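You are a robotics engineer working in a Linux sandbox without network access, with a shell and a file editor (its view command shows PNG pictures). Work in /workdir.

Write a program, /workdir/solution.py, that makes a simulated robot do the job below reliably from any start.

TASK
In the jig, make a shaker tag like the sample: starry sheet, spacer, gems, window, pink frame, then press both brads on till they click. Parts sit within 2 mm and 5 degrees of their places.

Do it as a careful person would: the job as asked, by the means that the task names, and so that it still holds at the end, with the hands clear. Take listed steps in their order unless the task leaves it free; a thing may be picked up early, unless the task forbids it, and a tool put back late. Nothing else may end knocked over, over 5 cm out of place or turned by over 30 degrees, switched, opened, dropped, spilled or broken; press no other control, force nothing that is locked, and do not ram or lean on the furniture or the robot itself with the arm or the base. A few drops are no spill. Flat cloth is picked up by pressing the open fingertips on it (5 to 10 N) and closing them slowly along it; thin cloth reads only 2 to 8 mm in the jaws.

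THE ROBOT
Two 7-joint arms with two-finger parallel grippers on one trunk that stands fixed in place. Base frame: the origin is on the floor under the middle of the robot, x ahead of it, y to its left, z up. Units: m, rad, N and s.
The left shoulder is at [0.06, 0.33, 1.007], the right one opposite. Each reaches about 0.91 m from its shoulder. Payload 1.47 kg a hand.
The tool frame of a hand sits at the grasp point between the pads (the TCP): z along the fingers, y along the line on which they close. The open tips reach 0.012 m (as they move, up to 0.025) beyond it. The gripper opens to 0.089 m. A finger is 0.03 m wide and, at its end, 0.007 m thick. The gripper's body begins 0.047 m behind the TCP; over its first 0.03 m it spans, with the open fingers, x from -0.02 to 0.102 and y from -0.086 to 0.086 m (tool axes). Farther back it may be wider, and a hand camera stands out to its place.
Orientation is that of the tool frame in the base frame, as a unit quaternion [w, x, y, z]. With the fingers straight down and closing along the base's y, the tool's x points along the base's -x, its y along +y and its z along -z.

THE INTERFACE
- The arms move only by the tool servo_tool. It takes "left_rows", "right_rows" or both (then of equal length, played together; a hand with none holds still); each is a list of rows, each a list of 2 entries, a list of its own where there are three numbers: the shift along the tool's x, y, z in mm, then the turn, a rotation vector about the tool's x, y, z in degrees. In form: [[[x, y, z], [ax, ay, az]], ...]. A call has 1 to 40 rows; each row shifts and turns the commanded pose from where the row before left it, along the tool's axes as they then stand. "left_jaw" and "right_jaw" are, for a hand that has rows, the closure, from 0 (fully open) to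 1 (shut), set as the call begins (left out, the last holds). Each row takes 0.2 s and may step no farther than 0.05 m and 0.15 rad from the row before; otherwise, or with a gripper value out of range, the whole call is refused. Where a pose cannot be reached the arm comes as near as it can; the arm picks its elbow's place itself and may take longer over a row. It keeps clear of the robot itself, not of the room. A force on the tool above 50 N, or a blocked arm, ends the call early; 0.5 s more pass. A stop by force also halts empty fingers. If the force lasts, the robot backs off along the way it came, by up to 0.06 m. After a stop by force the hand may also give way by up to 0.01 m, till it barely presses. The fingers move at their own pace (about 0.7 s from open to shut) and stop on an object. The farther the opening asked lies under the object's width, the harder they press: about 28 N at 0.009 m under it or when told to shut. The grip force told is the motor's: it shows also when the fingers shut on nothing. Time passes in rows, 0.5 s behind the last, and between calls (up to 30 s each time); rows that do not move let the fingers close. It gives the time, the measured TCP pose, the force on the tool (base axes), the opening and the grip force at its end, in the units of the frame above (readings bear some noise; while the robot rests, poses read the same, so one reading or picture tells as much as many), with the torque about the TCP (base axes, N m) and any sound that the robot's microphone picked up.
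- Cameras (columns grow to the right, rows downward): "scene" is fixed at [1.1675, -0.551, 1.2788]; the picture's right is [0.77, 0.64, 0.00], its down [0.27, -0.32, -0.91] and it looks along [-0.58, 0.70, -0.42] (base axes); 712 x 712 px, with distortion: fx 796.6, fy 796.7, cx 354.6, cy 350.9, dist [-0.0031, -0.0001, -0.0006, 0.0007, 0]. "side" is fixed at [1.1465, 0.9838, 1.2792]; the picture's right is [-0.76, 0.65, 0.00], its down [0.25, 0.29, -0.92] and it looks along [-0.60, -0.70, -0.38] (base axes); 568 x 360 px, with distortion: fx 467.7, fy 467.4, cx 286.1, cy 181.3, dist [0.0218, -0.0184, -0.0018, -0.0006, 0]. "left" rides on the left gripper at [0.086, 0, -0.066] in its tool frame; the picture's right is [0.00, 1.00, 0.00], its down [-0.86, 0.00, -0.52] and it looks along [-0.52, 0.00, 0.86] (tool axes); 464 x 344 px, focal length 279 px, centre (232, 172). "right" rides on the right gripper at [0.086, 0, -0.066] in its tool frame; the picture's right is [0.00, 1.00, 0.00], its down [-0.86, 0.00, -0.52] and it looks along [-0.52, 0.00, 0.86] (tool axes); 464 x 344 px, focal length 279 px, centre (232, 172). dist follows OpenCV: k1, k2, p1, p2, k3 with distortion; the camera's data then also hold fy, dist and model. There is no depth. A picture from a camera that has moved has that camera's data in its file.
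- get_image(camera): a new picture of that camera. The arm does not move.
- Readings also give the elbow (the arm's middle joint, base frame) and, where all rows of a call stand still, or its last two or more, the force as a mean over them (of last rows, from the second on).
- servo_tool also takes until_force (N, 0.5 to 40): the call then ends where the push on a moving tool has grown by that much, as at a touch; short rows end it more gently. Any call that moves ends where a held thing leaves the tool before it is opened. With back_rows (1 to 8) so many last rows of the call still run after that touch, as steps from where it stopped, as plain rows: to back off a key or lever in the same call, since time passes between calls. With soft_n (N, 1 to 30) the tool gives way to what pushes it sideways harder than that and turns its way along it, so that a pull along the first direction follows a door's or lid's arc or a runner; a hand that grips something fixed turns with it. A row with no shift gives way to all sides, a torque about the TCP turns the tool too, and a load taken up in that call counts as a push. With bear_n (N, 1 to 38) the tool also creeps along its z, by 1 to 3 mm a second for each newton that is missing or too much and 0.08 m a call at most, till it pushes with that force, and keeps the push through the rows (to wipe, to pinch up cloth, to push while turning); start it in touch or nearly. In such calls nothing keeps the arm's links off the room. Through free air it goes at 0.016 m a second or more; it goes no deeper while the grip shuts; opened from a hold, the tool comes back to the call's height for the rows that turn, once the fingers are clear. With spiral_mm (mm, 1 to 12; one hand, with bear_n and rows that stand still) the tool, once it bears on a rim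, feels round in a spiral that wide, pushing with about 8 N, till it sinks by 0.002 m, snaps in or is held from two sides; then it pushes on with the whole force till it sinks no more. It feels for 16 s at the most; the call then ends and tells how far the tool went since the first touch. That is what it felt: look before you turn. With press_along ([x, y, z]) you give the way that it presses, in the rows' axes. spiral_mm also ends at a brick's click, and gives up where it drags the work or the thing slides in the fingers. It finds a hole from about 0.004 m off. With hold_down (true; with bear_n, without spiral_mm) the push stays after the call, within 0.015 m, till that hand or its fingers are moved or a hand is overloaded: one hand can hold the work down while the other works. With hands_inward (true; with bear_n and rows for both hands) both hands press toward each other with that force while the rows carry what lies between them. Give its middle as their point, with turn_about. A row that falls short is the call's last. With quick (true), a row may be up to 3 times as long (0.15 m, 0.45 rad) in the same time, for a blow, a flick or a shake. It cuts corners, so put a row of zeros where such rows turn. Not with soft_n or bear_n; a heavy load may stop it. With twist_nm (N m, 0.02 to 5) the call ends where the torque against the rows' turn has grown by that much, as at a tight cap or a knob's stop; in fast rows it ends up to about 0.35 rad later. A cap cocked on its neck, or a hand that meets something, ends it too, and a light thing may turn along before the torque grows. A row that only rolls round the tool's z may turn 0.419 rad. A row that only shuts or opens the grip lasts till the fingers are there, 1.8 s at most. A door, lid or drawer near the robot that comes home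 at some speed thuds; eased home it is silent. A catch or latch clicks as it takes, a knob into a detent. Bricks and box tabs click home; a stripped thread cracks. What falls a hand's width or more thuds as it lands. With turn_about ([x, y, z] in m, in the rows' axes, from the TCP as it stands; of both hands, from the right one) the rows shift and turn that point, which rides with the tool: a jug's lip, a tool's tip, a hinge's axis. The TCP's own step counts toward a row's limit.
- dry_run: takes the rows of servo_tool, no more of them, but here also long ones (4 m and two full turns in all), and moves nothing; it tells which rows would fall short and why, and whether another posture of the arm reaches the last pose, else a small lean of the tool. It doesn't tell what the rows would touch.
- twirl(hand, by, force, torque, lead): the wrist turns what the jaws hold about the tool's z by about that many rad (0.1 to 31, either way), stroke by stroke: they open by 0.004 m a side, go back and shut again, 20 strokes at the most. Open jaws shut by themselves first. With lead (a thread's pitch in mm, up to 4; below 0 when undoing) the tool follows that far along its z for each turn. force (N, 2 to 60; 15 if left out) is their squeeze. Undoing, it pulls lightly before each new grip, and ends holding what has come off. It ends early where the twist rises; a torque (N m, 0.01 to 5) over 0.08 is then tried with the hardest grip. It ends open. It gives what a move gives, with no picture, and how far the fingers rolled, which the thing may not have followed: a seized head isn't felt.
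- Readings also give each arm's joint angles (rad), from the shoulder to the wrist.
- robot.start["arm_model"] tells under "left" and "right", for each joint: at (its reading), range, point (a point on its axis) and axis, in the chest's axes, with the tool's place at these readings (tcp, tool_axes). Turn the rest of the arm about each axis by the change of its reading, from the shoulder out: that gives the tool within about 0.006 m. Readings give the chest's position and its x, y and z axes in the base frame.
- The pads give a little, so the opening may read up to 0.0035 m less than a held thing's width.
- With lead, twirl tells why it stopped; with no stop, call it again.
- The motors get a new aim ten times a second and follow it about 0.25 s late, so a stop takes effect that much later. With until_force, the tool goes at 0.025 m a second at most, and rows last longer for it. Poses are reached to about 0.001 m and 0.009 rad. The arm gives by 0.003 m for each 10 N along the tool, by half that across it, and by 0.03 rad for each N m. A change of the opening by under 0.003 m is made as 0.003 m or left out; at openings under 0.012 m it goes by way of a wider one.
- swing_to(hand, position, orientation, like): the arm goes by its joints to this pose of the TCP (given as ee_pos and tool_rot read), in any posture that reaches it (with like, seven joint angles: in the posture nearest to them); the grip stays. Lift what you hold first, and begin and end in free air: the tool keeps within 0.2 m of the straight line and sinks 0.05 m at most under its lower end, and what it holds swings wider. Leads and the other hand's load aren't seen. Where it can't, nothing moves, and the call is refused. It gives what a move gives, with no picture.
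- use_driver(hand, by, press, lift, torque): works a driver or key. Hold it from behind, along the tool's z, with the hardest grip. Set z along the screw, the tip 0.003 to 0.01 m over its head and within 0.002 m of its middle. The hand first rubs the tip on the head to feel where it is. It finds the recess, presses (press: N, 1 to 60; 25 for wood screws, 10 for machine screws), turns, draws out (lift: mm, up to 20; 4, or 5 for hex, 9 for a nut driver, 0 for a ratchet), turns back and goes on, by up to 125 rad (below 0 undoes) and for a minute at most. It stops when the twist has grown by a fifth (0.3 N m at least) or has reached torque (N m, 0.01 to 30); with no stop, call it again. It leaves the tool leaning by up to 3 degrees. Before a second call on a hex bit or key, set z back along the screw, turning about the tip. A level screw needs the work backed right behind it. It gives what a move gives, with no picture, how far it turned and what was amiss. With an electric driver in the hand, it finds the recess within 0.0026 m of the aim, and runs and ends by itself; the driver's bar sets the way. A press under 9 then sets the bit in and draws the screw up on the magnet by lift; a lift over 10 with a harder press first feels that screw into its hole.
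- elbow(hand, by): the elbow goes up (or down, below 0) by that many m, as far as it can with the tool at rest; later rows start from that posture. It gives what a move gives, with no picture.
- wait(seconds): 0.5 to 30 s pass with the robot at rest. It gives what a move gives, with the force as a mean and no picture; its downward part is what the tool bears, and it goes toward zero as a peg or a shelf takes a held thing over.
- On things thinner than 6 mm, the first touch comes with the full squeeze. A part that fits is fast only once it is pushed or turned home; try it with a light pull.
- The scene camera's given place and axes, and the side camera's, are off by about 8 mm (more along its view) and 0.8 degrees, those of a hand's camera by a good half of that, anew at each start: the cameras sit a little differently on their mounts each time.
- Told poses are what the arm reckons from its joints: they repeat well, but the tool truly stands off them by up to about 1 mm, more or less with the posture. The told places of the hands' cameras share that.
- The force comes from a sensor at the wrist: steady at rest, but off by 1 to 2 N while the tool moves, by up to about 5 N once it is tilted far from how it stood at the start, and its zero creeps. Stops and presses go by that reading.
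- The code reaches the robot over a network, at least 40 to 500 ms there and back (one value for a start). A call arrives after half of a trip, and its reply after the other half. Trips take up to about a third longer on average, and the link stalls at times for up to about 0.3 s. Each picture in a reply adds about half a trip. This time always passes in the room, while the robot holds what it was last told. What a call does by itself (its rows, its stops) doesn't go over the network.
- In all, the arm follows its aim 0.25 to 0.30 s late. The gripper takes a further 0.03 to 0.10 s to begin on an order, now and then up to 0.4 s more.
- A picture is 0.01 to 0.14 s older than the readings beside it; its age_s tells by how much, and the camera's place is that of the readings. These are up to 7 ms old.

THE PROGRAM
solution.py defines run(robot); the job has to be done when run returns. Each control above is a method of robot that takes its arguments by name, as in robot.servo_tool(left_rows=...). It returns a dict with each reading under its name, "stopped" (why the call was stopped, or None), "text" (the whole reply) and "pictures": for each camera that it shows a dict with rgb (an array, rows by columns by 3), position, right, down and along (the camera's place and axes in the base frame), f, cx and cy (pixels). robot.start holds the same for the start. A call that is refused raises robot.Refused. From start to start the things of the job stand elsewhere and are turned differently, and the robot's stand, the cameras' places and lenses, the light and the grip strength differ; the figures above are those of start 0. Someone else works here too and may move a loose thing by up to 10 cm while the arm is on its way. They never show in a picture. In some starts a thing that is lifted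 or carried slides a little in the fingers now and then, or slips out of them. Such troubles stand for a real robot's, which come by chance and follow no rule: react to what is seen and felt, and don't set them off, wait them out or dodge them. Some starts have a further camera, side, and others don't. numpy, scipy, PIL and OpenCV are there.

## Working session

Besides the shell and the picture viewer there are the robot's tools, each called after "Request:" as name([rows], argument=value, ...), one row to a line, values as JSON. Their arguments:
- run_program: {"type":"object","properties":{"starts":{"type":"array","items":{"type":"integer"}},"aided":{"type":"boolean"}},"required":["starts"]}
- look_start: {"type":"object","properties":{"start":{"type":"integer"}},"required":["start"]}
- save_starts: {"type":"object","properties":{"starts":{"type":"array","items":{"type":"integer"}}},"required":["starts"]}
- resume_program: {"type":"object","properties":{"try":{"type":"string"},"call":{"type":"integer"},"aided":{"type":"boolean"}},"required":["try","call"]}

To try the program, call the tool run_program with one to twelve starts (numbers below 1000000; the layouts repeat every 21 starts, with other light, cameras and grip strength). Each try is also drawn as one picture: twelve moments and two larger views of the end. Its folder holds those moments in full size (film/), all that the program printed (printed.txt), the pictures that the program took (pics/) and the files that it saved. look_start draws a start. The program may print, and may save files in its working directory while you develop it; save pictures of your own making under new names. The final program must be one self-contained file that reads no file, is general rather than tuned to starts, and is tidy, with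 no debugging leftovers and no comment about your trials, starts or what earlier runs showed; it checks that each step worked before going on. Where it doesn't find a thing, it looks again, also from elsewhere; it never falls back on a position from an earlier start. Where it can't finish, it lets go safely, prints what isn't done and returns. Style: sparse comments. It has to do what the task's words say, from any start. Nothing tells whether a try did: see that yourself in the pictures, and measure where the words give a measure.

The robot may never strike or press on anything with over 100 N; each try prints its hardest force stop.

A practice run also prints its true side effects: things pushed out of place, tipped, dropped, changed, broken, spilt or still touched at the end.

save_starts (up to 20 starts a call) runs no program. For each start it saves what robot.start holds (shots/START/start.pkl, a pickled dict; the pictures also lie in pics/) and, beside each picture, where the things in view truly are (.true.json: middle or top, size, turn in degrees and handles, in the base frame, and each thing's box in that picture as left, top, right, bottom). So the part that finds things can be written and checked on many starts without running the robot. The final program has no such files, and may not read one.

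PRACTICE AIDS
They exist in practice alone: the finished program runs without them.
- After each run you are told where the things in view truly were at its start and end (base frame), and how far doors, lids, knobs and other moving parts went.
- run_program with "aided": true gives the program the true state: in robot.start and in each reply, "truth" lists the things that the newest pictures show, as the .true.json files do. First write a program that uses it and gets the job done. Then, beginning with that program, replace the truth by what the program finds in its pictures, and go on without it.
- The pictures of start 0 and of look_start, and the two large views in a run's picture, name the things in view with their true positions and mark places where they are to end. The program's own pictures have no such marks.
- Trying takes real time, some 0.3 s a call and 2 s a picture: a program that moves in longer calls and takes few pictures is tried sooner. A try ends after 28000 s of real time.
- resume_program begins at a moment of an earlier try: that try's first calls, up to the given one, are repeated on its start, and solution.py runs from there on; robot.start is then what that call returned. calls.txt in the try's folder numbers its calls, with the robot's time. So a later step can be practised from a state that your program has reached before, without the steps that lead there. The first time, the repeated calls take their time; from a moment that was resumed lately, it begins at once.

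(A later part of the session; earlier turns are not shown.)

```bash
cd /workdir; cat dev/p1_head.py; cat dev/p3_hand.py
```

```text
"""Assembles a shaker tag in its jig, guided by the two hand cameras.

Lengths are in mm and angles in degrees. Poses are 4x4 matrices in the base
frame. A flat part's frame lies on its top face, with x toward the pointed end.
"""
import collections
import copy
import itertools

import cv2
import numpy as np
from scipy.spatial.transform import Rotation

HALF_LENGTH, HALF_WIDTH, CHAMFER = 75.0, 28.0, 14.0
HOLE_X, HOLE_R, WELL_X, WELL_R = 61.0, 2.75, 34.0, 13.8
OUTLINE = np.array([(-HALF_LENGTH, -HALF_WIDTH), (HALF_LENGTH - CHAMFER, -HALF_WIDTH),
                    (HALF_LENGTH, CHAMFER - HALF_WIDTH), (HALF_LENGTH, HALF_WIDTH - CHAMFER),
                    (HALF_LENGTH - CHAMFER, HALF_WIDTH), (-HALF_LENGTH, HALF_WIDTH)])
FULL_OPEN, FINGER_HALF_WIDTH = 89.0, 15.0
UP = np.array([0.0, 0.0, 1.0])
NOWHERE = np.empty((0, 3))


class Stuck(Exception):
    """The job cannot go on."""


class Slipped(Exception):
    """A part has left the fingers."""


class Toppled(Exception):
    """A part was found lying in this pose instead of standing."""


# ---------------------------------------------------------------- poses

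def frame(position=(0, 0, 0), rotation=np.eye(3)):
    pose = np.eye(4)
    pose[:3, :3], pose[:3, 3] = rotation, position
    return pose


def turned(axes, angles):
    return Rotation.from_euler(axes, angles, degrees=True).as_matrix()


def nudged(pose, change):
    """The pose shifted along and turned about its own axes."""
    return pose @ frame(change[:3], Rotation.from_rotvec(change[3:], degrees=True).as_matrix())


def shifted(pose, by):
    return frame(pose[:3, 3] + by, pose[:3, :3])


def carry(pose, points):
    return np.asarray(points, float) @ pose[:3, :3].T + pose[:3, 3]


def difference(a, b):
    """Shift and turn from pose a to pose b, in a's axes."""
    step = np.linalg.inv(a) @ b
    return np.r_[step[:3, 3], Rotation.from_matrix(step[:3, :3]).as_rotvec(degrees=True)]


def heading(pose):
    return np.degrees(np.arctan2(pose[1, 0], pose[0, 0]))


def slope(pose):
    return np.degrees(np.arccos(np.clip(pose[2, 2], -1, 1)))


def attitude(yaw, lean):
    """Fingers down and leaning toward yaw, with the camera on that side."""
    return turned("ZYX", [yaw, -lean, 180])


def finger_length(opening):
    """How far the tips reach beyond the TCP; the fingers swing on links."""
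    return np.sqrt(55.0 ** 2 - (opening / 2 - 9.0) ** 2) - 30.6


CAMERA_MOUNT = frame((86.5, 0, -66.6), turned("YZ", [-31.15, 90]))


# ---------------------------------------------------------------- arms

STILL = [[0, 0, 0], [0, 0, 0]]


class Hand:
    def __init__(self, robot, side):
        self.robot, self.side = robot, side
        self.outward = 1 if side == "left" else -1
        joints = 1000 * np.array(robot.start["arm_model"][side]["point"])
        self.shoulder = joints[0] + 1000 * np.array(robot.start["chest position"])
        self.span = np.linalg.norm(joints[3] - joints[0]) + np.linalg.norm(joints[4] - joints[3])
        self.mount, self.white = CAMERA_MOUNT, None
        self.back = None
        self.bias = np.zeros(3)
        self.clicks = 0
        self.read(robot.start)

    def read(self, reply):
        w, x, y, z = reply[self.side + "_tool_rot"]
        self.at = frame(1000 * np.array(reply[self.side + "_ee_pos"]) + self.bias,
                        Rotation.from_quat([x, y, z, w]).as_matrix())
        self.opening = 1000 * reply[self.side + "_opening"]
        self.squeeze = reply[self.side + "_grip_force"]
        return self.listen(reply)

    def listen(self, reply):
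        self.clicks += any(sound in line for line in reply["text"].splitlines() if line.startswith("heard")
                           for sound in ("snap", "click"))
        return reply

    def bearing(self, point):
        return np.degrees(np.arctan2(point[1] - self.shoulder[1], point[0] - self.shoulder[0]))

    def slack(self, pose):
        """How much the arm falls short of being stretched at this pose of the tool."""
        axis = pose[:3, 2]
        to_flange = pose[:3, 3] - 247 * axis - self.shoulder
        along = to_flange @ axis
        across = np.linalg.norm(to_flange - along * axis) - 76
        return self.span - np.hypot(along, across)

    def reaches(self, pose):
        return self.slack(pose) > 14

    def servo(self, rows, opening=None, **options):
        options[self.side + "_rows"] = rows
        if opening is not None:
            options[self.side + "_jaw"] = float(np.clip(1 - opening / FULL_OPEN, 0, 1))
        return self.read(self.robot.servo_tool(**options))

    def move(self, goal, opening=None, step=30.0, **options):
        """Goes straight to the goal; tells whether it got there without a stop."""
        start, way = self.at, goal[:3, 3] - self.at[:3, 3]
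        turn = difference(start, goal)[3:]
        count = int(np.clip(np.ceil(max(np.linalg.norm(way) / step, np.linalg.norm(turn) / 7)), 1, 40))
        rows = [[(nudged(start, np.r_[0, 0, 0, turn * k / count])[:3, :3].T @ way / count).tolist(),
                 (turn / count).tolist()] for k in range(count)]
        reply = self.servo(rows, opening, **options)
        return not reply["stopped"] and "out of reach" not in reply["text"]

    def rise(self, by, **options):
        return self.move(shifted(self.at, by * UP), **options)

    def descend(self, goal, beyond=0.0):
        """Goes down to the goal and beyond it until something is touched; tells whether the way was free."""
        return (self.move(shifted(goal, 20 * UP), step=4, until_force=4)
                and self.move(shifted(goal, -beyond * UP), step=1.2, until_force=3))

    def grip(self, opening):
        self.servo([STILL] * 2, opening)

    def bear(self, force, play=2, sideways=0):
        """Pushes straight down, giving way to side forces above play."""
        self.servo([[[0, float(sideways) / 10, 0], [0, 0, 0]]] * 10,
                   bear_n=force, soft_n=play, press_along=(-self.at[2, :3]).tolist())

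    def holds(self, part):
        return abs(self.opening - part.width + 0.5) < 1.7 and self.squeeze > 5

    def swing(self, goal):
        x, y, z, w = Rotation.from_matrix(goal[:3, :3]).as_quat()
        elbow_up = [-self.outward * np.radians(self.bearing(goal[:3, 3])), 0.4, 0, 1.5, 0, 0.8, 0]
        try:
            self.read(self.robot.swing_to(hand=self.side, position=((goal[:3, 3] - self.bias) / 1000).tolist(),
                                          orientation=[w, x, y, z], like=elbow_up))
        except self.robot.Refused:
            return False
        return np.linalg.norm(self.at[:3, 3] - goal[:3, 3]) < 10

    def look(self):
        self.read(self.robot.wait(seconds=0.5))
        view = View(self, self.listen(self.robot.get_image(camera=self.side))["pictures"][self.side])
        self.bias = self.bias + view.tool[:3, 3] - self.at[:3, 3]
        self.at = view.tool
        return view

    def viewpoint(self, point, distance, yaw, lean=31.0):
        """The tool pose that has the point in the middle of the picture."""
        camera = frame(rotation=attitude(yaw, lean)) @ self.mount
        return frame(point - distance * camera[:3, 2] - camera[:3, 3], attitude(yaw, lean))
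```

```bash
cd /workdir; cat dev/p2_vision.py
```

```text
# ---------------------------------------------------------------- the parts' shapes

def polygon_edge(corners, spacing=4.0):
    """Points along a counter-clockwise polygon, and their outward normals."""
    points, normals = [], []
    for a, b in zip(corners, np.roll(corners, -1, axis=0)):
        length = np.linalg.norm(b - a)
        along = np.linspace(2.5, length - 2.5, int(length / spacing))[:, None] / length
        points.append(a + along * (b - a))
        normals.append(np.tile([b[1] - a[1], a[0] - b[0]], (len(along), 1)) / length)
    return np.vstack(points), np.vstack(normals)


def circle(count):
    angles = np.arange(count) * 2 * np.pi / count
    return np.c_[np.cos(angles), np.sin(angles)]


def inset(margin):
    cut = margin * np.tan(np.pi / 8)
    return OUTLINE + [(margin, margin), (-cut, margin), (-margin, cut),
                      (-margin, -cut), (-cut, -margin), (margin, -margin)]


class Shape:
    """Points on edges and the edges' directions there, with the inside on their left."""

    def edges(self, view, pose):
        """The points, and their outward normals in the picture."""
        way = view.pixels(carry(pose, self.points + 0.1 * self.tangents)) - view.pixels(carry(pose, self.points))
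        return self.points, way[:, ::-1] * (-1, 1) / np.linalg.norm(way, axis=1)[:, None]


class Part:
    """A kind of part. Its colour is (log red/green, log blue/green) against white."""

    def __init__(self, name, colour, tolerance, thickness):
        self.name, self.colour, self.tolerance, self.thickness = name, colour, tolerance, thickness


class Layer(Part, Shape):
    width = 2 * HALF_WIDTH

    def __init__(self, *part, holes=False, wells=0.0, rim=0.0):
        super().__init__(*part)
        self.wells, self.rim = wells, rim
        self.gape, self.pinch = self.width + 14, self.width - (3 if self.thickness < 3 else 9)
        edges = [polygon_edge(OUTLINE)]
        if rim:
            points, normals = polygon_edge(inset(rim))
            edges.append((points, -normals))
        rounds = [(x, HOLE_R, 8) for x in (-HOLE_X, HOLE_X) if holes]
        rounds += [(x, wells, 16) for x in (-WELL_X, 0, WELL_X) if wells]
        edges += [((x, 0) + radius * circle(count), -circle(count)) for x, radius, count in rounds]
        self.points, normals = (np.pad(np.vstack(rows), ((0, 0), (0, 1))) for rows in zip(*edges))
        self.tangents = np.cross(UP, normals)

    def stencil(self, yaw, cell):
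        """Weights that sum to one on the part's face and to minus one beside it."""
        half = int(88 / cell)

        def filled(polygon):
            image = np.zeros((2 * half + 1,) * 2, np.uint8)
            corners = polygon @ turned("z", yaw)[:2, :2].T / cell + half
            return cv2.fillPoly(image, [np.round(16 * corners).astype(np.int32)], 255, cv2.LINE_AA, 4) / 255

        face, beside = filled(inset(1)), filled(inset(-7)) - filled(inset(-1))
        if self.rim:
            face, beside = face - filled(inset(self.rim)), beside + filled(inset(self.rim + 1)) - filled(inset(11))
        if self.wells:
            wells = sum(filled((x, 0) + self.wells * circle(24)) for x in (-WELL_X, 0, WELL_X))
            face, beside = face - wells, beside + 3 * wells
        return (face / face.sum() - beside / beside.sum()).astype(np.float32)


class Round(Part):
    """A solid of revolution; its frame lies in the middle of its foot."""

    def __init__(self, name, colour, tolerance, profile):
        super().__init__(name, colour, tolerance, profile[-1][1])
        self.width, self.shoulder, self.middle = 2 * profile[0][0], profile[1][1] * UP, self.thickness / 2 * UP
        self.gape, self.pinch = self.width + 11, self.width - 10
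        self.points = np.vstack([np.c_[radius * circle(48), np.full(48, z)] for radius, z in profile])

    def outline(self, view, pose):
        """Pixels on the outlines of the whole and of its head, and their outward normals."""
        pixels, normals = view.pixels(carry(pose, self.points)), circle(36)
        rims = [some[(some @ normals.T).argmax(axis=0)] for some in (pixels, pixels[48:])]
        return np.vstack(rims), np.vstack([normals, normals])


class Fingers(Shape):
    """The straight edges that the hand's camera sees of its wide open fingers."""

    def __init__(self):
        lines = [((15, 6.0, -1.05), (15, 3.3, -1.05), 5), ((11, 0.72, 0.33), (-9, 0.72, 0.33), 10),
                 ((-16.17, 0.72, -6), (-16.17, 0.72, -20), 10), ((15, 7.47, -11), (15, 7.47, -2), 8)]
        points = np.vstack([np.linspace(*line) for line in lines]) + (0, FULL_OPEN / 2, finger_length(FULL_OPEN))
        tangents = np.vstack([np.tile(np.subtract(b, a) / np.linalg.norm(np.subtract(b, a)), (count, 1))
                              for a, b, count in lines])
        self.points = np.vstack([points, points * (1, -1, 1)])
        self.tangents = np.vstack([tangents, tangents * (-1, 1, -1)])


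FINGERS = Fingers()
BACK = Layer("tag back", (0.17, -0.31), 0.12, 4.0)
STARRY = Layer("starry sheet", (-0.26, 0.46), 0.18, 2.0, holes=True)
SPACER = Layer("spacer", (0.0, 0.0), 0.08, 12.0, holes=True, wells=WELL_R)
WINDOW = Layer("window", (-0.26, 0.13), 0.11, 2.0, rim=5.0)
FRAME = Layer("pink frame", (0.42, 0.07), 0.14, 3.0, holes=True, wells=15.2)
GEM_PROFILE = [(9.8, 0), (9.8, 7), (5.5, 11)]
GEMS = [Round("red gem", (1.2, 0.1), 0.42, GEM_PROFILE), Round("gold gem", (0.3, -1.15), 0.36, GEM_PROFILE),
        Round("green gem", (-0.98, -0.54), 0.38, GEM_PROFILE)]
BRAD = Round("brad", (0.25, -1.15), 0.42, [(7.5, 0), (7.5, 8), (6.5, 9.8), (3.8, 11), (0.1, 11.5)])


# ---------------------------------------------------------------- seeing

class View:
    """A picture of a hand camera, with the tool's pose at that moment."""

    def __init__(self, hand, picture):
        self.hand, self.focal = hand, picture["f"]
        self.centre = np.array([picture["cx"], picture["cy"]]) - 0.5
        axes = Rotation.from_matrix(np.transpose([picture[k] for k in ("right", "down", "along")]))
        self.tool = frame(1000 * np.array(picture["position"]), axes.as_matrix()) @ np.linalg.inv(CAMERA_MOUNT)
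        self.rgb = cv2.GaussianBlur(np.asarray(picture["rgb"], np.float32), (0, 0), 0.7)
        self.size = np.array(self.rgb.shape[1::-1])
        self.light, self.logs = self.rgb[..., 1], np.log(self.rgb + 8)
        logs = np.log(cv2.GaussianBlur(self.rgb, (0, 0), 0.7) + 4)
        chroma = logs[..., [0, 2]] - logs[..., [1]]
        if hand.white is None:
            hand.white = np.median(chroma[self.light > np.median(self.light)], axis=0)
        self.chroma = chroma - hand.white
        self.hidden = np.zeros(self.light.shape, np.float32)
        self.cache = {}

    @property
    def camera(self):
        return self.tool @ self.hand.mount

    def pixels(self, points):
        camera = self.camera
        local = (np.atleast_2d(points) - camera[:3, 3]) @ camera[:3, :3]
        return self.focal * local[:, :2] / np.maximum(local[:, 2:], 1) + self.centre

    def ray(self, pixel):
        return self.camera[:3, :3] @ np.r_[(np.asarray(pixel) - self.centre) / self.focal, 1]

    def point(self, pixel, height):
        origin, ray = self.camera[:3, 3], self.ray(pixel)
        return origin + ray * (height - origin[2]) / min(ray[2], -0.2)

    def hide(self, points):
        """Leaves out of account what lies behind the hull of these points."""
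        hull = cv2.convexHull(np.round(self.pixels(points)).astype(np.int32))
        cv2.polylines(cv2.fillConvexPoly(self.hidden, hull, 1), [hull], True, 1, 9)

    def shows(self, pixels, margin=3):
        inside = ((pixels > margin) & (pixels < self.size - 1 - margin)).all(axis=1)
        return inside & (sample(self.hidden, pixels[None])[0] == 0)

    def scale(self, point):
        """Pixels per mm at this point."""
        return self.focal / max((point - self.camera[:3, 3]) @ self.camera[:3, 2], 20)

    def likeness(self, part):
        """From 0 to 1, how much each pixel has the part's colour."""
        if part not in self.cache:
            chroma = self.chroma
            if isinstance(part, Round):
                excess = np.linalg.norm(chroma, axis=2, keepdims=True) / np.linalg.norm(part.colour)
                chroma = chroma / np.maximum(excess, 1)
            like = np.exp(-((chroma - part.colour) ** 2).sum(axis=2) / (2 * part.tolerance ** 2))
            if part is SPACER:
                brightest = cv2.blur(cv2.dilate(self.light, np.ones((21, 21))), (11, 11))
                like *= np.minimum(self.light / (0.9 * brightest + 1), 1) ** 3 * np.clip(self.light / 30 - 1, 0, 1)
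            self.cache[part] = like.astype(np.float32)
        return self.cache[part]


def sample(image, pixels):
    pixels = np.asarray(pixels, np.float32)
    return cv2.remap(image, pixels[..., 0], pixels[..., 1], cv2.INTER_LINEAR)


def match_edges(view, part, pose, reach):
    """Finds the part's edges within reach (pixels) of where the pose puts them.

    Far searches go by colour, near ones by contrast, which is more exact.
    """
    points, normals = part.edges(view, pose)
    pixels = view.pixels(carry(pose, points))
    steps = np.arange(-reach - 1, reach + 1.1, 0.25)
    lines = pixels[:, None] + steps[:, None] * normals[:, None]
    like = view.likeness(part)
    if reach > 2:
        profile = sample(like, lines)
        strength = (profile[:, :-8] - profile[:, 8:]) * (1 - 0.4 * (steps[4:-4] / reach) ** 2)
        steps, least = steps[4:-4], 0.12
    else:
        profile = sample(view.rgb, lines)
        strength = np.linalg.norm(profile[:, :-4] - profile[:, 4:], axis=2)
        steps, least = steps[2:-2], 3.0
    rows, best = np.arange(len(points)), strength.argmax(axis=1)
    inner = np.clip(best, 1, len(steps) - 2)
    before, peak, after = (strength[rows, inner + k] for k in (-1, 0, 1))
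    offsets = steps[inner] + 0.125 * np.clip((before - after) / np.minimum(before - 2 * peak + after, -1e-6), -1, 1)
    found = pixels + offsets[:, None] * normals
    inside = sample(like, found[:, None] - np.array([[1.5], [2.5], [3.5]]) * normals[:, None]).max(axis=1)
    good = (best == inner) & (peak > least) & (inside > 0.25) & view.shows(found)
    return points[good], found[good], normals[good]


def misfit(view, pose, matches):
    points, found, normals = matches
    return ((view.pixels(carry(pose, points)) - found) * normals).sum(axis=1)


def solve(residuals, guess, spread, noise):
    """Robust least squares, with a prior of the given spread around zero."""
    guess, prior = np.array(guess, float), 1 / np.square(spread)
    for _ in range(4):
        errors = residuals(guess)
        slopes = np.array([residuals(guess + 0.01 * unit) - errors for unit in np.eye(len(guess))]) / 0.01
        weighted = slopes / (noise ** 2 + errors ** 2)
        guess -= np.linalg.solve(weighted @ slopes.T + np.diag(prior), weighted @ errors + prior * guess)
    return guess


def fit(view, part, guess, spread, reach=5.0):
    """Refines a pose that is good to about reach (mm); also gives the share of edges that fit."""
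    change = np.zeros(6)
    widest = max(reach * view.scale(guess[:3, 3]), 4)
    for window in (widest, widest, max(widest / 2, 3), 3, 1.5, 1.5):
        matches = match_edges(view, part, nudged(guess, change), window)
        if len(matches[0]) < 8:
            return guess, 0.0
        change = solve(lambda c: misfit(view, nudged(guess, c), matches), change, spread, window / 4)
    pose = nudged(guess, change)
    return pose, (abs(misfit(view, pose, matches)) < 0.8).sum() / len(part.edges(view, pose)[0])


def find_layer(view, part, height, near=None, cell=2.0):
    """Searches the whole picture for a layer that lies about level at this height."""
    corners = np.array([view.point(corner * view.size, height)[:2] for corner in np.ndindex(2, 2)])
    below = view.point(view.centre, height)[:2]
    low, high = np.maximum(corners.min(axis=0), below - 300), np.minimum(corners.max(axis=0), below + 300)
    grid = np.dstack(np.meshgrid(*(np.arange(a - 20, b + 20, cell) for a, b in zip(low, high))))
    pixels = view.pixels(np.c_[grid.reshape(-1, 2), np.full(grid.size // 2, height)]).reshape(grid.shape)
    top = sample(view.likeness(part), pixels)
    peaks = []
    for yaw in range(0, 360, 5):
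        _, score, _, (column, row) = cv2.minMaxLoc(
            cv2.filter2D(top, -1, part.stencil(yaw, cell), borderType=cv2.BORDER_CONSTANT))
        peaks.append((score, yaw, *grid[row, column]))
    score, yaw, x, y = max(peaks)
    guesses = [frame((x, y, height), turned("z", yaw + flip)) for flip in (0, 180) if score > 0.2]
    guesses += [] if near is None else [near]
    return max((fit(view, part, guess, (10, 10, 8, 3, 3, 10)) for guess in guesses),
               key=lambda result: result[1], default=(None, 0.0))


def centroid(contour):
    moments = cv2.moments(contour)
    return np.array([moments["m10"], moments["m01"]]) / max(moments["m00"], 1e-6)


def pinpoint(view, part, guess, reach):
    """Slides a round part's outline, by up to reach (mm), to where the contrast across it is best."""
    outline, normals = part.outline(view, guess)
    tangents = normals[:, ::-1] * (-1, 1)
    shift = np.zeros(2)
    for step, count in ((1.0, int(reach * view.scale(guess[:3, 3])) + 1), (0.2, 5)):
        shifts = shift + step * (np.array(list(np.ndindex(2 * count + 1, 2 * count + 1))) - count)
        pixels = outline + shifts[:, None]
        across, along = (np.linalg.norm(sample(view.logs, pixels + way) - sample(view.logs, pixels - way), axis=2)
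                         for way in (normals, tangents))
        scores = (np.sqrt(across) - np.sqrt(along)).mean(axis=1)
        shift = shifts[scores.argmax()]
    head = guess[:3, 3] + part.shoulder
    return shifted(guess, view.point(view.pixels(head)[0] + shift, head[2]) - head), scores.max()


def looks_like(view, part, pose):
    """Whether the outline is filled with the part's colour, or a glint, and stands out by it."""
    outline, _ = part.outline(view, pose)
    middle = outline.mean(axis=0)
    rings = middle + np.array([0.2, 0.4, 0.6, 0.8, 1.35, 1.5])[:, None, None] * (outline - middle)
    like, light = sample(view.likeness(part), rings), sample(view.rgb, rings[:4]).max(axis=2)
    coloured = like[:4] > 0.3
    if coloured.mean() < 0.15 or not view.shows(outline, 0).all():
        return False
    filled = coloured | (light > 1.1 * np.median(light[coloured]))
    return filled.mean() > 0.75 and like[2:4].mean() > like[4:].mean() + 0.2


def find_rounds(view, part, height, near=None):
    """All gems or brads of a kind that stand at about this height, the clearest first."""
    mask = cv2.morphologyEx((view.likeness(part) > 0.3).astype(np.uint8), cv2.MORPH_CLOSE, np.ones((3, 3)))
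    guesses = [] if near is None else [near]
    for contour in cv2.findContours(mask, cv2.RETR_EXTERNAL, cv2.CHAIN_APPROX_SIMPLE)[0]:
        hull = cv2.convexHull(contour)
        area = cv2.contourArea(hull) + cv2.arcLength(hull, True) / 2
        guess = frame(view.point(centroid(hull), height + 6) - 6 * UP)
        if area > 30 and 0.3 < area / (np.pi * (view.scale(guess[:3, 3]) * part.width / 2) ** 2) < 2.4:
            guesses.append(guess)
    rival = {GEMS[1]: BRAD, BRAD: GEMS[1]}.get(part)
    found = []
    for guess in guesses:
        pose, score = pinpoint(view, part, guess, 4)
        lead = score - pinpoint(view, rival, guess, 4)[1] if rival else 0
        if score > 0.22 and looks_like(view, part, pose) and lead > -0.1:
            found.append((pose, score + 2 * lead))
    return sorted(found, key=lambda result: -result[1])


def ledges(view, part, pose, height):
    """Points at this height on and behind straight edges close to a round part, such as a tray's rim."""
    grid = np.array([[(part.width / 2 + gap, side, 0) for side in range(-26, 27, 2)] for gap in range(-1, 18)])
    lines = []
    for yaw in range(0, 360, 4):
        points = carry(frame(np.r_[pose[:2, 3], height], turned("z", yaw)), grid)
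        logs = sample(view.logs, view.pixels(points.reshape(-1, 3)).reshape(*grid.shape[:2], 2))
        across, along = (np.linalg.norm(np.gradient(logs, axis=axis), axis=2) for axis in (0, 1))
        scores = np.percentile(across - 2 * along, 55, axis=1)[1:13]
        lines.append((scores.max(), yaw, np.vstack(points[scores.argmax() + 1:])[::4]))
    return np.vstack([NOWHERE] + [points for score, yaw, points in lines if score > 0.05 and all(
        score >= other for other, way, _ in lines if np.cos(np.radians(way - yaw)) > 0.7)])


def triangulate(sightings):
    """Where the lines of sight to a round part meet, and by how much they miss."""
    rows, sides = [], []
    for view, pose in sightings:
        origin = view.camera[:3, 3] - 7 * UP
        ray = pose[:3, 3] - origin
        rows.append(np.eye(3) - np.outer(ray, ray) / (ray @ ray))
        sides.append(rows[-1] @ origin)
    point, miss = np.linalg.lstsq(np.vstack(rows), np.hstack(sides), rcond=None)[:2]
    return point, np.sqrt(miss.sum())


def silhouette_misfit(view, part, middle, rotations):
    """For each rotation of a round part, its outline's mean square error (mm) and the shift (pixels) that fits."""
    ways, scale = circle(36), view.scale(middle)
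    grid = view.pixels(middle) + scale * part.width * np.dstack(np.meshgrid(*[np.linspace(-0.9, 0.9, 121)] * 2))
    mask = (sample(view.likeness(part), grid) > 0.3).astype(np.uint8)
    blobs = cv2.findContours(cv2.morphologyEx(mask, cv2.MORPH_CLOSE, np.ones((9, 9))),
                             cv2.RETR_EXTERNAL, cv2.CHAIN_APPROX_NONE)[0]
    columns, rows = max(blobs, key=cv2.contourArea)[:, 0].T
    models = [view.pixels(carry(frame(middle, rotation), part.points - part.middle)) for rotation in rotations]
    gaps = (grid[rows, columns] @ ways.T).max(axis=0) - (models @ ways.T).max(axis=1)
    fits, errors = np.linalg.lstsq(np.c_[ways, np.ones(len(ways))], gaps.T, rcond=None)[:2]
    return errors / len(ways) / scale ** 2, fits[:2].T


def shows_underside(part, sightings):
    """Whether a brad shows its dark hole, or a gem lacks the rim of its top facet."""
    rings = np.vstack([np.c_[radius * circle(48), np.full(48, part.thickness)] for radius in np.arange(1, 7, 0.5)])
    shades = np.array([sample(np.log(view.rgb.sum(axis=2) + 20), view.pixels(carry(pose, rings))[None])
                       for view, pose in sightings]).reshape(len(sightings), -1, 12, 4).mean(axis=3)
    print("underside", np.median(shades[:, 8] - shades[:, 0], axis=1).mean(), np.median(abs(shades[:, 8:] - shades[:, 5:-3]).max(axis=1), axis=1).mean())  # dbg
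    if part is BRAD:
        return np.median(shades[:, 8] - shades[:, 0], axis=1).mean() > 0.45
    return np.median(abs(shades[:, 8:] - shades[:, 5:-3]).max(axis=1), axis=1).mean() < 0.04


def toppled(part, sightings):
    """The pose of a round part's middle if it lies on its side or upside down, or else None."""
    rotations = [np.eye(3)] + [turned("ZY", [yaw, 90]) for yaw in range(0, 360, 5)]
    middles = [(view, pose[:3, 3] + part.middle) for view, pose in sightings]
    errors, shifts = zip(*(silhouette_misfit(view, part, middle, rotations) for view, middle in middles))
    errors = np.mean(errors, axis=0)
    best = errors.argmin()
    print("posture", np.sqrt(errors[[0, best]]), rotations[best][:, 2])  # dbg
    if errors[best] < min(0.42 * errors[0], 0.3):
        sightings = [(view, frame(view.point(view.pixels(middle)[0] + shift[best], middle[2]) - part.middle))
                     for (view, middle), shift in zip(middles, shifts)]
        return frame(triangulate(sightings)[0] + part.middle, rotations[best])
    if shows_underside(part, sightings):
        return frame(triangulate(sightings)[0] + part.middle, turned("y", 180))
    return None


def calibrate(hand, sightings):
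    """Fits the camera's mount and the level tag back's pose to pictures from several sides.

    The fingertips, which stay dark in all pictures, give the camera's offset.
    """
    blend = copy.copy(sightings[0][0])
    blend.rgb = np.max([view.rgb for view, _ in sightings], axis=0)
    blend.cache = {FINGERS: np.clip(2 - 2.5 * blend.rgb[..., 1] / np.median(blend.rgb[..., 1]), 0, 1)}
    fingers, _ = fit(blend, FINGERS, blend.tool, (8, 8, 8, 0.5, 0.5, 0.5), 9)
    matches = match_edges(blend, FINGERS, fingers, 1.5)
    seen = [np.linalg.inv(view.camera) @ pose for view, pose in sightings]
    guess = frame(sightings[0][1][:3, 3], turned("z", heading(sightings[0][1])))

    def residuals(change):
        hand.mount = nudged(CAMERA_MOUNT, change[:6])
        errors = [difference(nudged(guess, change[6:]), view.camera @ pose) / (0.7, 0.7, 0.7, 0.35, 0.35, 0.2)
                  for (view, _), pose in zip(sightings, seen)]
        return np.concatenate(errors + [misfit(blend, blend.tool, matches) / 0.5])

    change = np.zeros(12)
    for noise in (30, 5, 1.5):
        change = solve(residuals, change, (8, 8, 8, 0.7, 0.7, 0.7, 50, 50, 50, 0.01, 0.01, 9), noise)
    hand.mount = nudged(CAMERA_MOUNT, change[:6])
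    return nudged(guess, change[6:])


def find_sample(view, lowest):
    """A pink face with three wells in a row, at any tilt and above the given height."""
    mask = (view.likeness(FRAME) > 0.3).astype(np.uint8)
    contours, nesting = cv2.findContours(mask, cv2.RETR_CCOMP, cv2.CHAIN_APPROX_NONE)
    holes = {}
    for index, contour in enumerate(contours):
        if nesting[0, index, 3] >= 0 and cv2.contourArea(contour) > 60:
            holes.setdefault(nesting[0, index, 3], []).append(contour)
    guesses = []
    for group in holes.values():
        for pair in itertools.permutations(sorted(group, key=cv2.contourArea)[-4:], 2):
            rays = [view.ray(centroid(hole)) for hole in pair]
            widths = [max(cv2.minAreaRect(hole)[1]) for hole in pair]
            depth = 2 * FRAME.wells * view.focal / np.mean(widths)
            if not 1.5 < depth * np.linalg.norm(rays[0] - rays[1]) / WELL_X < 2.4:
                continue
            ahead = (rays[0] - rays[1]) / np.linalg.norm(rays[0] - rays[1])
            side = np.cross(ahead, rays[0]) / np.linalg.norm(np.cross(ahead, rays[0]))
            guesses.append(frame(view.camera[:3, 3] + depth * np.mean(rays, axis=0),
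                                 np.c_[ahead, side, np.cross(ahead, side)]))
    found = []
    for pose in guesses:
        for reach in (7, 3):
            pose, support = fit(view, FRAME, pose, (10, 10, 20, 15, 15, 10), reach)
        corners = view.pixels(carry(pose, [(x, y, 0) for x in (-70, 70) for y in (-23, 23)]))
        square, pointed = sample(view.likeness(FRAME), corners.reshape(2, 2, 2)).mean(axis=1)
        if support > 0.5 and square > pointed + 0.15 and pose[2, 3] > lowest:
            found.append((pose, support))
    return max(found, key=lambda result: result[1], default=(None, 0))[0]


def gem_evidence(view, pose):
    """For each well of the sample, from the pointed end on, how much it shows of each gem's colour."""
    disc = np.vstack([radius * circle(4 * radius) for radius in range(1, 10)])
    hues = np.array([gem.colour for gem in GEMS])
    hues /= np.linalg.norm(hues, axis=1)[:, None]
    rows = []
    for x in (WELL_X, 0, -WELL_X):
        chroma = sample(view.chroma, view.pixels(carry(pose, np.c_[disc + (x, 0), np.full(len(disc), -5)]))[None])[0]
        strength = np.linalg.norm(chroma, axis=1)[:, None]
        rows.append((np.minimum(strength, 0.4) * np.exp(8 * (chroma @ hues.T / (strength + 1e-6) - 1))).mean(axis=0))
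    return np.array(rows)
```

```bash
cd /workdir; sed -n 1,330p dev/p4_job.py
```

```text
# ---------------------------------------------------------------- grips

def tip_height(tool, opening):
    return carry(tool, [(x, 0, finger_length(opening)) for x in (-FINGER_HALF_WIDTH, FINGER_HALF_WIDTH)])[:, 2].min()


def fingertips(corner, lean, opening):
    """The tool pose that has the fingers' lowest edge at this point."""
    rotation = attitude(0, lean)
    return frame(corner - rotation @ (-FINGER_HALF_WIDTH, 0, finger_length(opening)), rotation)


def grasp(part, lean, along=0.0):
    """The tool's pose in the part's frame."""
    rise = np.tan(np.radians(lean))
    behind = min(FINGER_HALF_WIDTH, 2.5 / max(rise, 0.01))
    low = -min(part.thickness + 3.5, 8) if isinstance(part, Layer) else 3.5 - behind * rise
    return fingertips(np.array([along - behind, 0, low]), lean, part.width)


def nip(part, middle, yaw, lean):
    """The tool pose that has a round part's middle just inside the pads' lowest corner."""
    rotation = attitude(yaw, lean)
    return frame(middle - rotation @ (4.5 - FINGER_HALF_WIDTH, 0, finger_length(part.width) - 4.5), rotation)


def crowding(tool, opening, obstacles):
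    """How much these points on the bench are in the way of the open fingers or the gripper's body."""
    x, y, z = ((obstacles - tool[:3, 3]) @ tool[:3, :3]).T
    fingers = [abs(x) - FINGER_HALF_WIDTH, abs(y) - opening / 2 - 9, z - finger_length(opening)]
    body = [abs(x - 41) - 61, abs(y) - 86, z + 47]
    return np.linalg.norm(np.maximum(3 - np.linalg.norm(np.maximum([fingers, body], 0), axis=1), 0))


def distance(a, b):
    return np.linalg.norm(a[:2, 3] - b[:2, 3])


def desc(p): return np.r_[p[:3, 3], Rotation.from_matrix(p[:3, :3]).as_euler('xyz', degrees=True)]  # dbg
Plan = collections.namedtuple("Plan", "hand pose grasp seat")


def alike(a, b):
    """Whether two plans bring the same hand to about the same pose."""
    change = difference(a.pose @ a.grasp, b.pose @ b.grasp)
    return a.hand is b.hand and np.linalg.norm(change[:3]) < 12 and np.linalg.norm(change[3:]) < 7


# ---------------------------------------------------------------- the job

BENCH = 760.0
TRAY, RIM, PEDESTAL, POST, CLEAR = -7.0, -3.5, 2.0, 25.0, 35.0  # heights over the tag back's face
LOOKOUTS = [(x, y) for x in (680, 560) for y in (270, -140, 70, -300, 430)]
CREEP, YIELD = 0.4, 0.8  # how far a gem moves ahead as it drops, and a leaning fingertip back as it presses
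FLATTEST = 60  # the lean beyond which the wrist would touch the bench
FEELERS = np.vstack([np.zeros((2, 2)), 1.1 * circle(6), 2.2 * circle(12)])


class Job:
    def __init__(self, robot):
        self.hands = [Hand(robot, side) for side in ("left", "right")]
        self.active = None
        self.level = BENCH + 10
        self.top, self.height = BACK, 0.0
        self.surveys = []
        self.places = {}
        self.vacated = []
        self.homes = []
        self.disturbed = set()
        self.obstacles = {}
        self.settled = []
        self.picked_at = None
        self.undone = [part.name for part in (STARRY, SPACER, *GEMS, WINDOW, FRAME, BRAD, BRAD)]
        self.undone.append("centring of the gems")

    # Getting about

    def park(self, hand):
        hand.swing(frame((520, 520 * hand.outward, self.level + 210), attitude(20 * hand.outward, 15)))

    def above(self, tool, opening, height=CLEAR):
        """The pose, raised if the fingertips would be under that height."""
        return shifted(tool, max(self.level + height - tip_height(tool, opening), 0) * UP)

    def lift(self, hand, height=CLEAR):
        return hand.move(self.above(hand.at, hand.opening, height), step=10)

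    def stand_down(self):
        if self.active:
            self.lift(self.active, CLEAR + 60)
            self.park(self.active)
        self.active = None

    def go(self, hand, goal, opening=None):
        goal = self.above(goal, opening or hand.opening)
        if hand is not self.active:
            self.stand_down()
            self.active = hand
            hand.swing(self.above(goal, hand.opening, CLEAR + 70))
        elif tip_height(hand.at, hand.opening) < self.level + CLEAR - 3:
            self.lift(hand)
        if not hand.move(goal, opening):
            print("RESWING", desc(goal))  # dbg
            self.lift(hand, CLEAR + 70)
            hand.swing(self.above(goal, hand.opening, CLEAR + 70))
            hand.move(goal)

    def calibrated(self):
        return [hand for hand in self.hands if hand.back is not None]

    def nearest_hand(self, point):
        return min(self.hands, key=lambda hand: np.linalg.norm(hand.shoulder - point))

    def look_at(self, point, distance, turn=0, leans=(31, 40, 50, 60, 70), hand=None):
        hand = hand or self.nearest_hand(point)
        goals = [hand.viewpoint(point, distance, hand.bearing(point) / 2 + turn, lean) for lean in leans]
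        self.go(hand, next((goal for goal in goals if hand.reaches(goal)), goals[-1]), FULL_OPEN)
        return hand.look()

    # Finding things

    def spot(self, view, part, near=None):
        """Poses of the loose parts of a kind in a picture."""
        if isinstance(part, Layer):
            height = self.level + (0 if part is BACK else PEDESTAL + part.thickness)
            pose, support = find_layer(view, part, height if near is None else near[2, 3], near)
            print("spot", part.name, round(support, 2), desc(pose) if pose is not None else None)  # dbg
            return [pose] if support > 0.5 and -16 < pose[2, 3] - self.level < 45 else []
        found = find_rounds(view, part, self.level + TRAY if near is None else near[2, 3], near)
        print("spot", part.name, [(desc(p)[:3], round(float(s), 2)) for p, s in found])  # dbg
        return [pose for pose, _ in found
                if all(np.linalg.norm(view.pixels(point) - view.pixels(pose[:3, 3] + 6 * UP)) > 12 * view.scale(point)
                       for point in self.settled)]

    def last_seen(self, part):
        poses = [self.places[part]] if part in self.places else []
        for pose in (pose for view in self.surveys for pose in self.spot(view, part)):
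            gone = [] if isinstance(part, Layer) else self.vacated
            if all(distance(pose, other) > 12 for other in poses + gone):
                poses.append(pose)
        return poses

    def sightings(self, part):
        """Yields where a part may be: from earlier pictures, then from new ones near by and all over the bench."""
        for pose in self.last_seen(part):
            yield pose
            for turn, reach in ((0, 240), (30, 300)):
                yield from self.spot(self.look_at(pose[:3, 3], reach, turn), part)
        for reach in (330, 220):
            for x, y in LOOKOUTS:
                self.surveys.append(self.look_at(np.array([x, y, self.level]), reach))
                yield from self.spot(self.surveys[-1], part)

    def calibrate(self, hand, back):
        """Looks at the tag back from several sides, to place it and the camera exactly."""
        yaw, sightings = (heading(back) + hand.bearing(back[:3, 3])) / 2, []
        for turn, least, aside in ((0, 31, 45), (20, 15, 0), (0, 40, 0), (-20, 15, 0), (0, 31, -45)):
            point = carry(back, (0, aside, 0))
            goals = [hand.viewpoint(point, 175, yaw + turn, lean) for lean in range(least, 70, 4)]
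            for goal in [goal for goal in goals if hand.reaches(self.above(goal, FULL_OPEN))][:1]:
                self.go(hand, goal, FULL_OPEN)
                view = hand.look()
                sightings += [(view, pose) for pose in self.spot(view, BACK) if distance(pose, back) < 40]
        if len(sightings) >= 3:
            hand.back = calibrate(hand, sightings)
            print("cal", hand.side, difference(CAMERA_MOUNT, hand.mount), desc(hand.back), 0)  # dbg
            self.level = hand.back[2, 3]
        return hand.back is not None

    def find_jig(self):
        for x, y in LOOKOUTS[1::-1]:
            self.surveys.append(self.look_at(np.array([x, y, self.level]), 330))
        for back in self.sightings(BACK):
            near = self.nearest_hand(back[:3, 3])
            if self.calibrate(near, back):
                break
        else:
            raise Stuck("the tag back was not found")
        for hand in self.hands:
            if hand is not near:
                self.calibrate(hand, near.back)
        jig = [(*point, z) for point in polygon_edge(inset(-8))[0] for z in (0, 10)]
        self.obstacles[BACK] = carry(near.back, jig + [(x, 0, POST + 6) for x in (-HOLE_X, HOLE_X)])
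        return near.back

    def read_sample(self, back):
        """The gems in the sample's order, from the pointed end on."""
        evidence, model = np.zeros((3, 3)), None
        for aside, turn in itertools.product((0, -150, 150), (0, 25, -25)):
            point = carry(back, (220, aside, 60)) if model is None else model[:3, 3]
            view = self.look_at(point, 240 - aside / 10, turn, (60 + aside / 15, 70))
            pose = find_sample(view, self.level + 30)
            if pose is not None:
                model = pose
                evidence += gem_evidence(view, pose)
                orders = sorted((evidence[range(3), order].sum(), order) for order in itertools.permutations(range(3)))
                print("sample", desc(pose), evidence.ravel())  # dbg
                if orders[-1][0] - orders[-2][0] > 0.25:
                    self.settled += list(carry(model, [(x, 0, 0) for x in range(-64, 65, 8)]))
                    return [GEMS[index] for index in orders[-1][1]]
        raise Stuck("the sample could not be read")

    def note_obstacles(self, view, part, pose):
        """Remembers what stands near a part."""
        for kind in GEMS + [BRAD]:
            poses = [p for p, _ in find_rounds(view, kind, self.level + TRAY) if distance(p, pose) > 12]
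            self.obstacles[kind] = np.vstack([NOWHERE] + [carry(p, kind.points[::4]) for p in poses])
        self.obstacles["ledges"] = ledges(view, part, pose, self.level + RIM) if isinstance(part, Round) else NOWHERE
        if len(self.obstacles["ledges"]): print("LEDGE", len(self.obstacles["ledges"]))  # dbg

    # Picking up

    def plan(self, part, pose, seat, former=None, loyalty=0):
        """Chooses the hand and its attitude: upright if it reaches, with room for the fingers."""
        flat, plans = isinstance(part, Layer), []
        obstacles = np.vstack([points for kind, points in self.obstacles.items() if kind is not part or not flat])
        for hand in self.calibrated():
            bearing, turn = hand.bearing(pose[:3, 3]), 0
            if flat:
                ways = [(pose, along, 0.4 * abs(along)) for along in (0, -22, 22, -44, 44)]
            else:
                ways = [(frame(pose[:3, 3], turned("z", bearing + off)), 0, 0.1 * abs(off))
                        for off in range(-90, 91, 10)]
                turn = hand.bearing(carry(hand.back, seat)) - heading(hand.back)
            place = frame(seat, turned("z", turn if part is BRAD else np.clip(turn, -20, 20)))
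            for source, along, cost in ways:
                for lean in range(10 if flat else 0, 52, 3):
                    grip = grasp(part, lean, along)
                    slack = min(hand.slack(shifted(end @ grip, up * UP))
                                for end in (source, hand.back @ place) for up in (0, 45))
                    if slack > 8:
                        cramp = crowding(source @ grip, part.gape, obstacles)
                        far = np.linalg.norm(pose[:3, 3] - hand.shoulder) / 100
                        plan = Plan(hand, source, grip, place)
                        change = loyalty if former and not alike(plan, former) else 0
                        plans.append((cost + lean + 8 * cramp + 2 * max(20 - slack, 0) + far + change, plan))
                        if slack > 20 and (flat or not cramp):
                            break
        return min(plans, key=lambda entry: entry[0], default=(0, None))[1]

    def inspect(self, plan, part):
        """Measures the part from just above, ending with the fingers over it."""
        hand, pose, seen = plan.hand, plan.pose, []
        hover = self.above(pose @ plan.grasp, part.gape, max(CLEAR, pose[2, 3] - self.level + 22))
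        if isinstance(part, Layer):
            behind = 2 * max(165 - slope(plan.grasp), 0)
            self.go(hand, shifted(hover, -behind * pose[:3, 0]), part.gape)
            view = hand.look()
            self.note_obstacles(view, part, pose)
            return next(iter(self.spot(view, part, pose)), None)
        for behind in (55, 0):
            self.go(hand, shifted(hover, np.r_[(pose - plan.pose)[:2, 3], 0] - behind * plan.pose[:3, 0]), part.gape)
            view = hand.look()
            found = self.spot(view, part, frame(pose[:3, 3]))
            if not found:
                return None
            pose = min(found, key=lambda sighted: distance(sighted, pose))
            if distance(pose, plan.pose) > 12:
                return pose
            seen.append((view, pose))
            if behind:
                self.note_obstacles(view, part, pose)
        lying = toppled(part, seen) if part in self.disturbed else None
        if lying is not None:
            raise Toppled(lying)
        point, miss = triangulate(seen)
        print("triangulated", point, round(miss, 2))  # dbg
        return frame(point) if miss < 2 and -15 < point[2] - self.level < 35 else None

    def locate(self, part, seat):
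        """Finds the part and brings a hand over it; gives the plan for taking it."""
        for pose in self.sightings(part):
            plan = self.plan(part, pose, seat)
            for loyalty in (10, 25, 60, 200):
                pose = plan and self.inspect(plan, part)
                if pose is None:
                    break
                self.places[part] = pose
                former, plan = plan, self.plan(part, pose, seat, plan, loyalty)
                if plan and alike(plan, former):
                    return plan
        raise Stuck(f"the {part.name} was not found within reach")

    def pick(self, part, plan):
        """Grips and lifts the part; gives its pose in the tool's frame, or None."""
        hand, pose, goal = plan.hand, plan.pose, plan.pose @ plan.grasp
        flat = isinstance(part, Layer)
        lowest = tip_height(goal, part.width) - 0.5 if flat else pose[2, 3] - 4.5
        hand.move(shifted(goal, (hand.at[2, 3] - goal[2, 3]) * UP))
        free = hand.descend(goal, tip_height(goal, hand.opening) - lowest)
        floor = tip_height(hand.at, hand.opening)
        print("floor", not free, round(floor - pose[2, 3], 2), round(floor, 1))  # dbg
        if not free:
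            if floor - pose[2, 3] > (-1 if flat else 2.7):
                print("BLOCKED")  # dbg
                self.avoid(hand.at, part)
                return None
            if not flat:
                pose, goal = (shifted(each, min(floor - pose[2, 3], 1.5) * UP) for each in (pose, goal))
            goal = shifted(goal, max(floor + 0.2 - tip_height(goal, part.width), 0) * UP)
        hand.move(goal)
        hand.grip(part.pinch)
        self.picked_at = hand.at
        hold = np.linalg.inv(hand.at) @ pose
        hold[1, 3] = 0
        if not hand.holds(part):
            self.avoid(hand.at, part)
            return None
        hold = hold if flat else self.review(hand, part, hold, lifted=False)[0]
        self.lift(hand, CLEAR + 5)
        return hold if hand.holds(part) else None

    def nips(self, hand, part, spots):
        """The reachable ways to hold a round part at these middles and yaws, each with its cost."""
        obstacles = np.vstack(list(self.obstacles.values()))
        tools = (nip(part, middle, yaw, lean) for middle, yaw in spots for lean in range(0, FLATTEST + 1, 5)
                 if np.cos(np.radians(yaw - hand.bearing(middle))) > -0.3)
        return [(8 * crowding(tool, part.gape, obstacles) + np.linalg.norm(tool[:3, 3] - hand.shoulder) / 20, tool)
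                for tool in tools if hand.reaches(tool) and hand.reaches(shifted(tool, 45 * UP))]

    def turn_over(self, part, pose):
        """Turns a toppled part about the jaws' closing line and lets it settle where a part once stood."""
        middle, options = pose[:3, 3], []
        yaws = np.degrees(np.arctan2(pose[1, 2], pose[0, 2])) + np.arange(0, 360, 15 if slope(pose) > 135 else 180)
        for hand in self.calibrated():
            takes = self.nips(hand, part, [(middle, yaw) for yaw in yaws])
            puts = self.nips(hand, part, [(home + part.middle, hand.bearing(home)) for home in self.homes])
            options += [(first + second + max(slope(put @ np.linalg.inv(take) @ pose), 25), hand, take, put)
```

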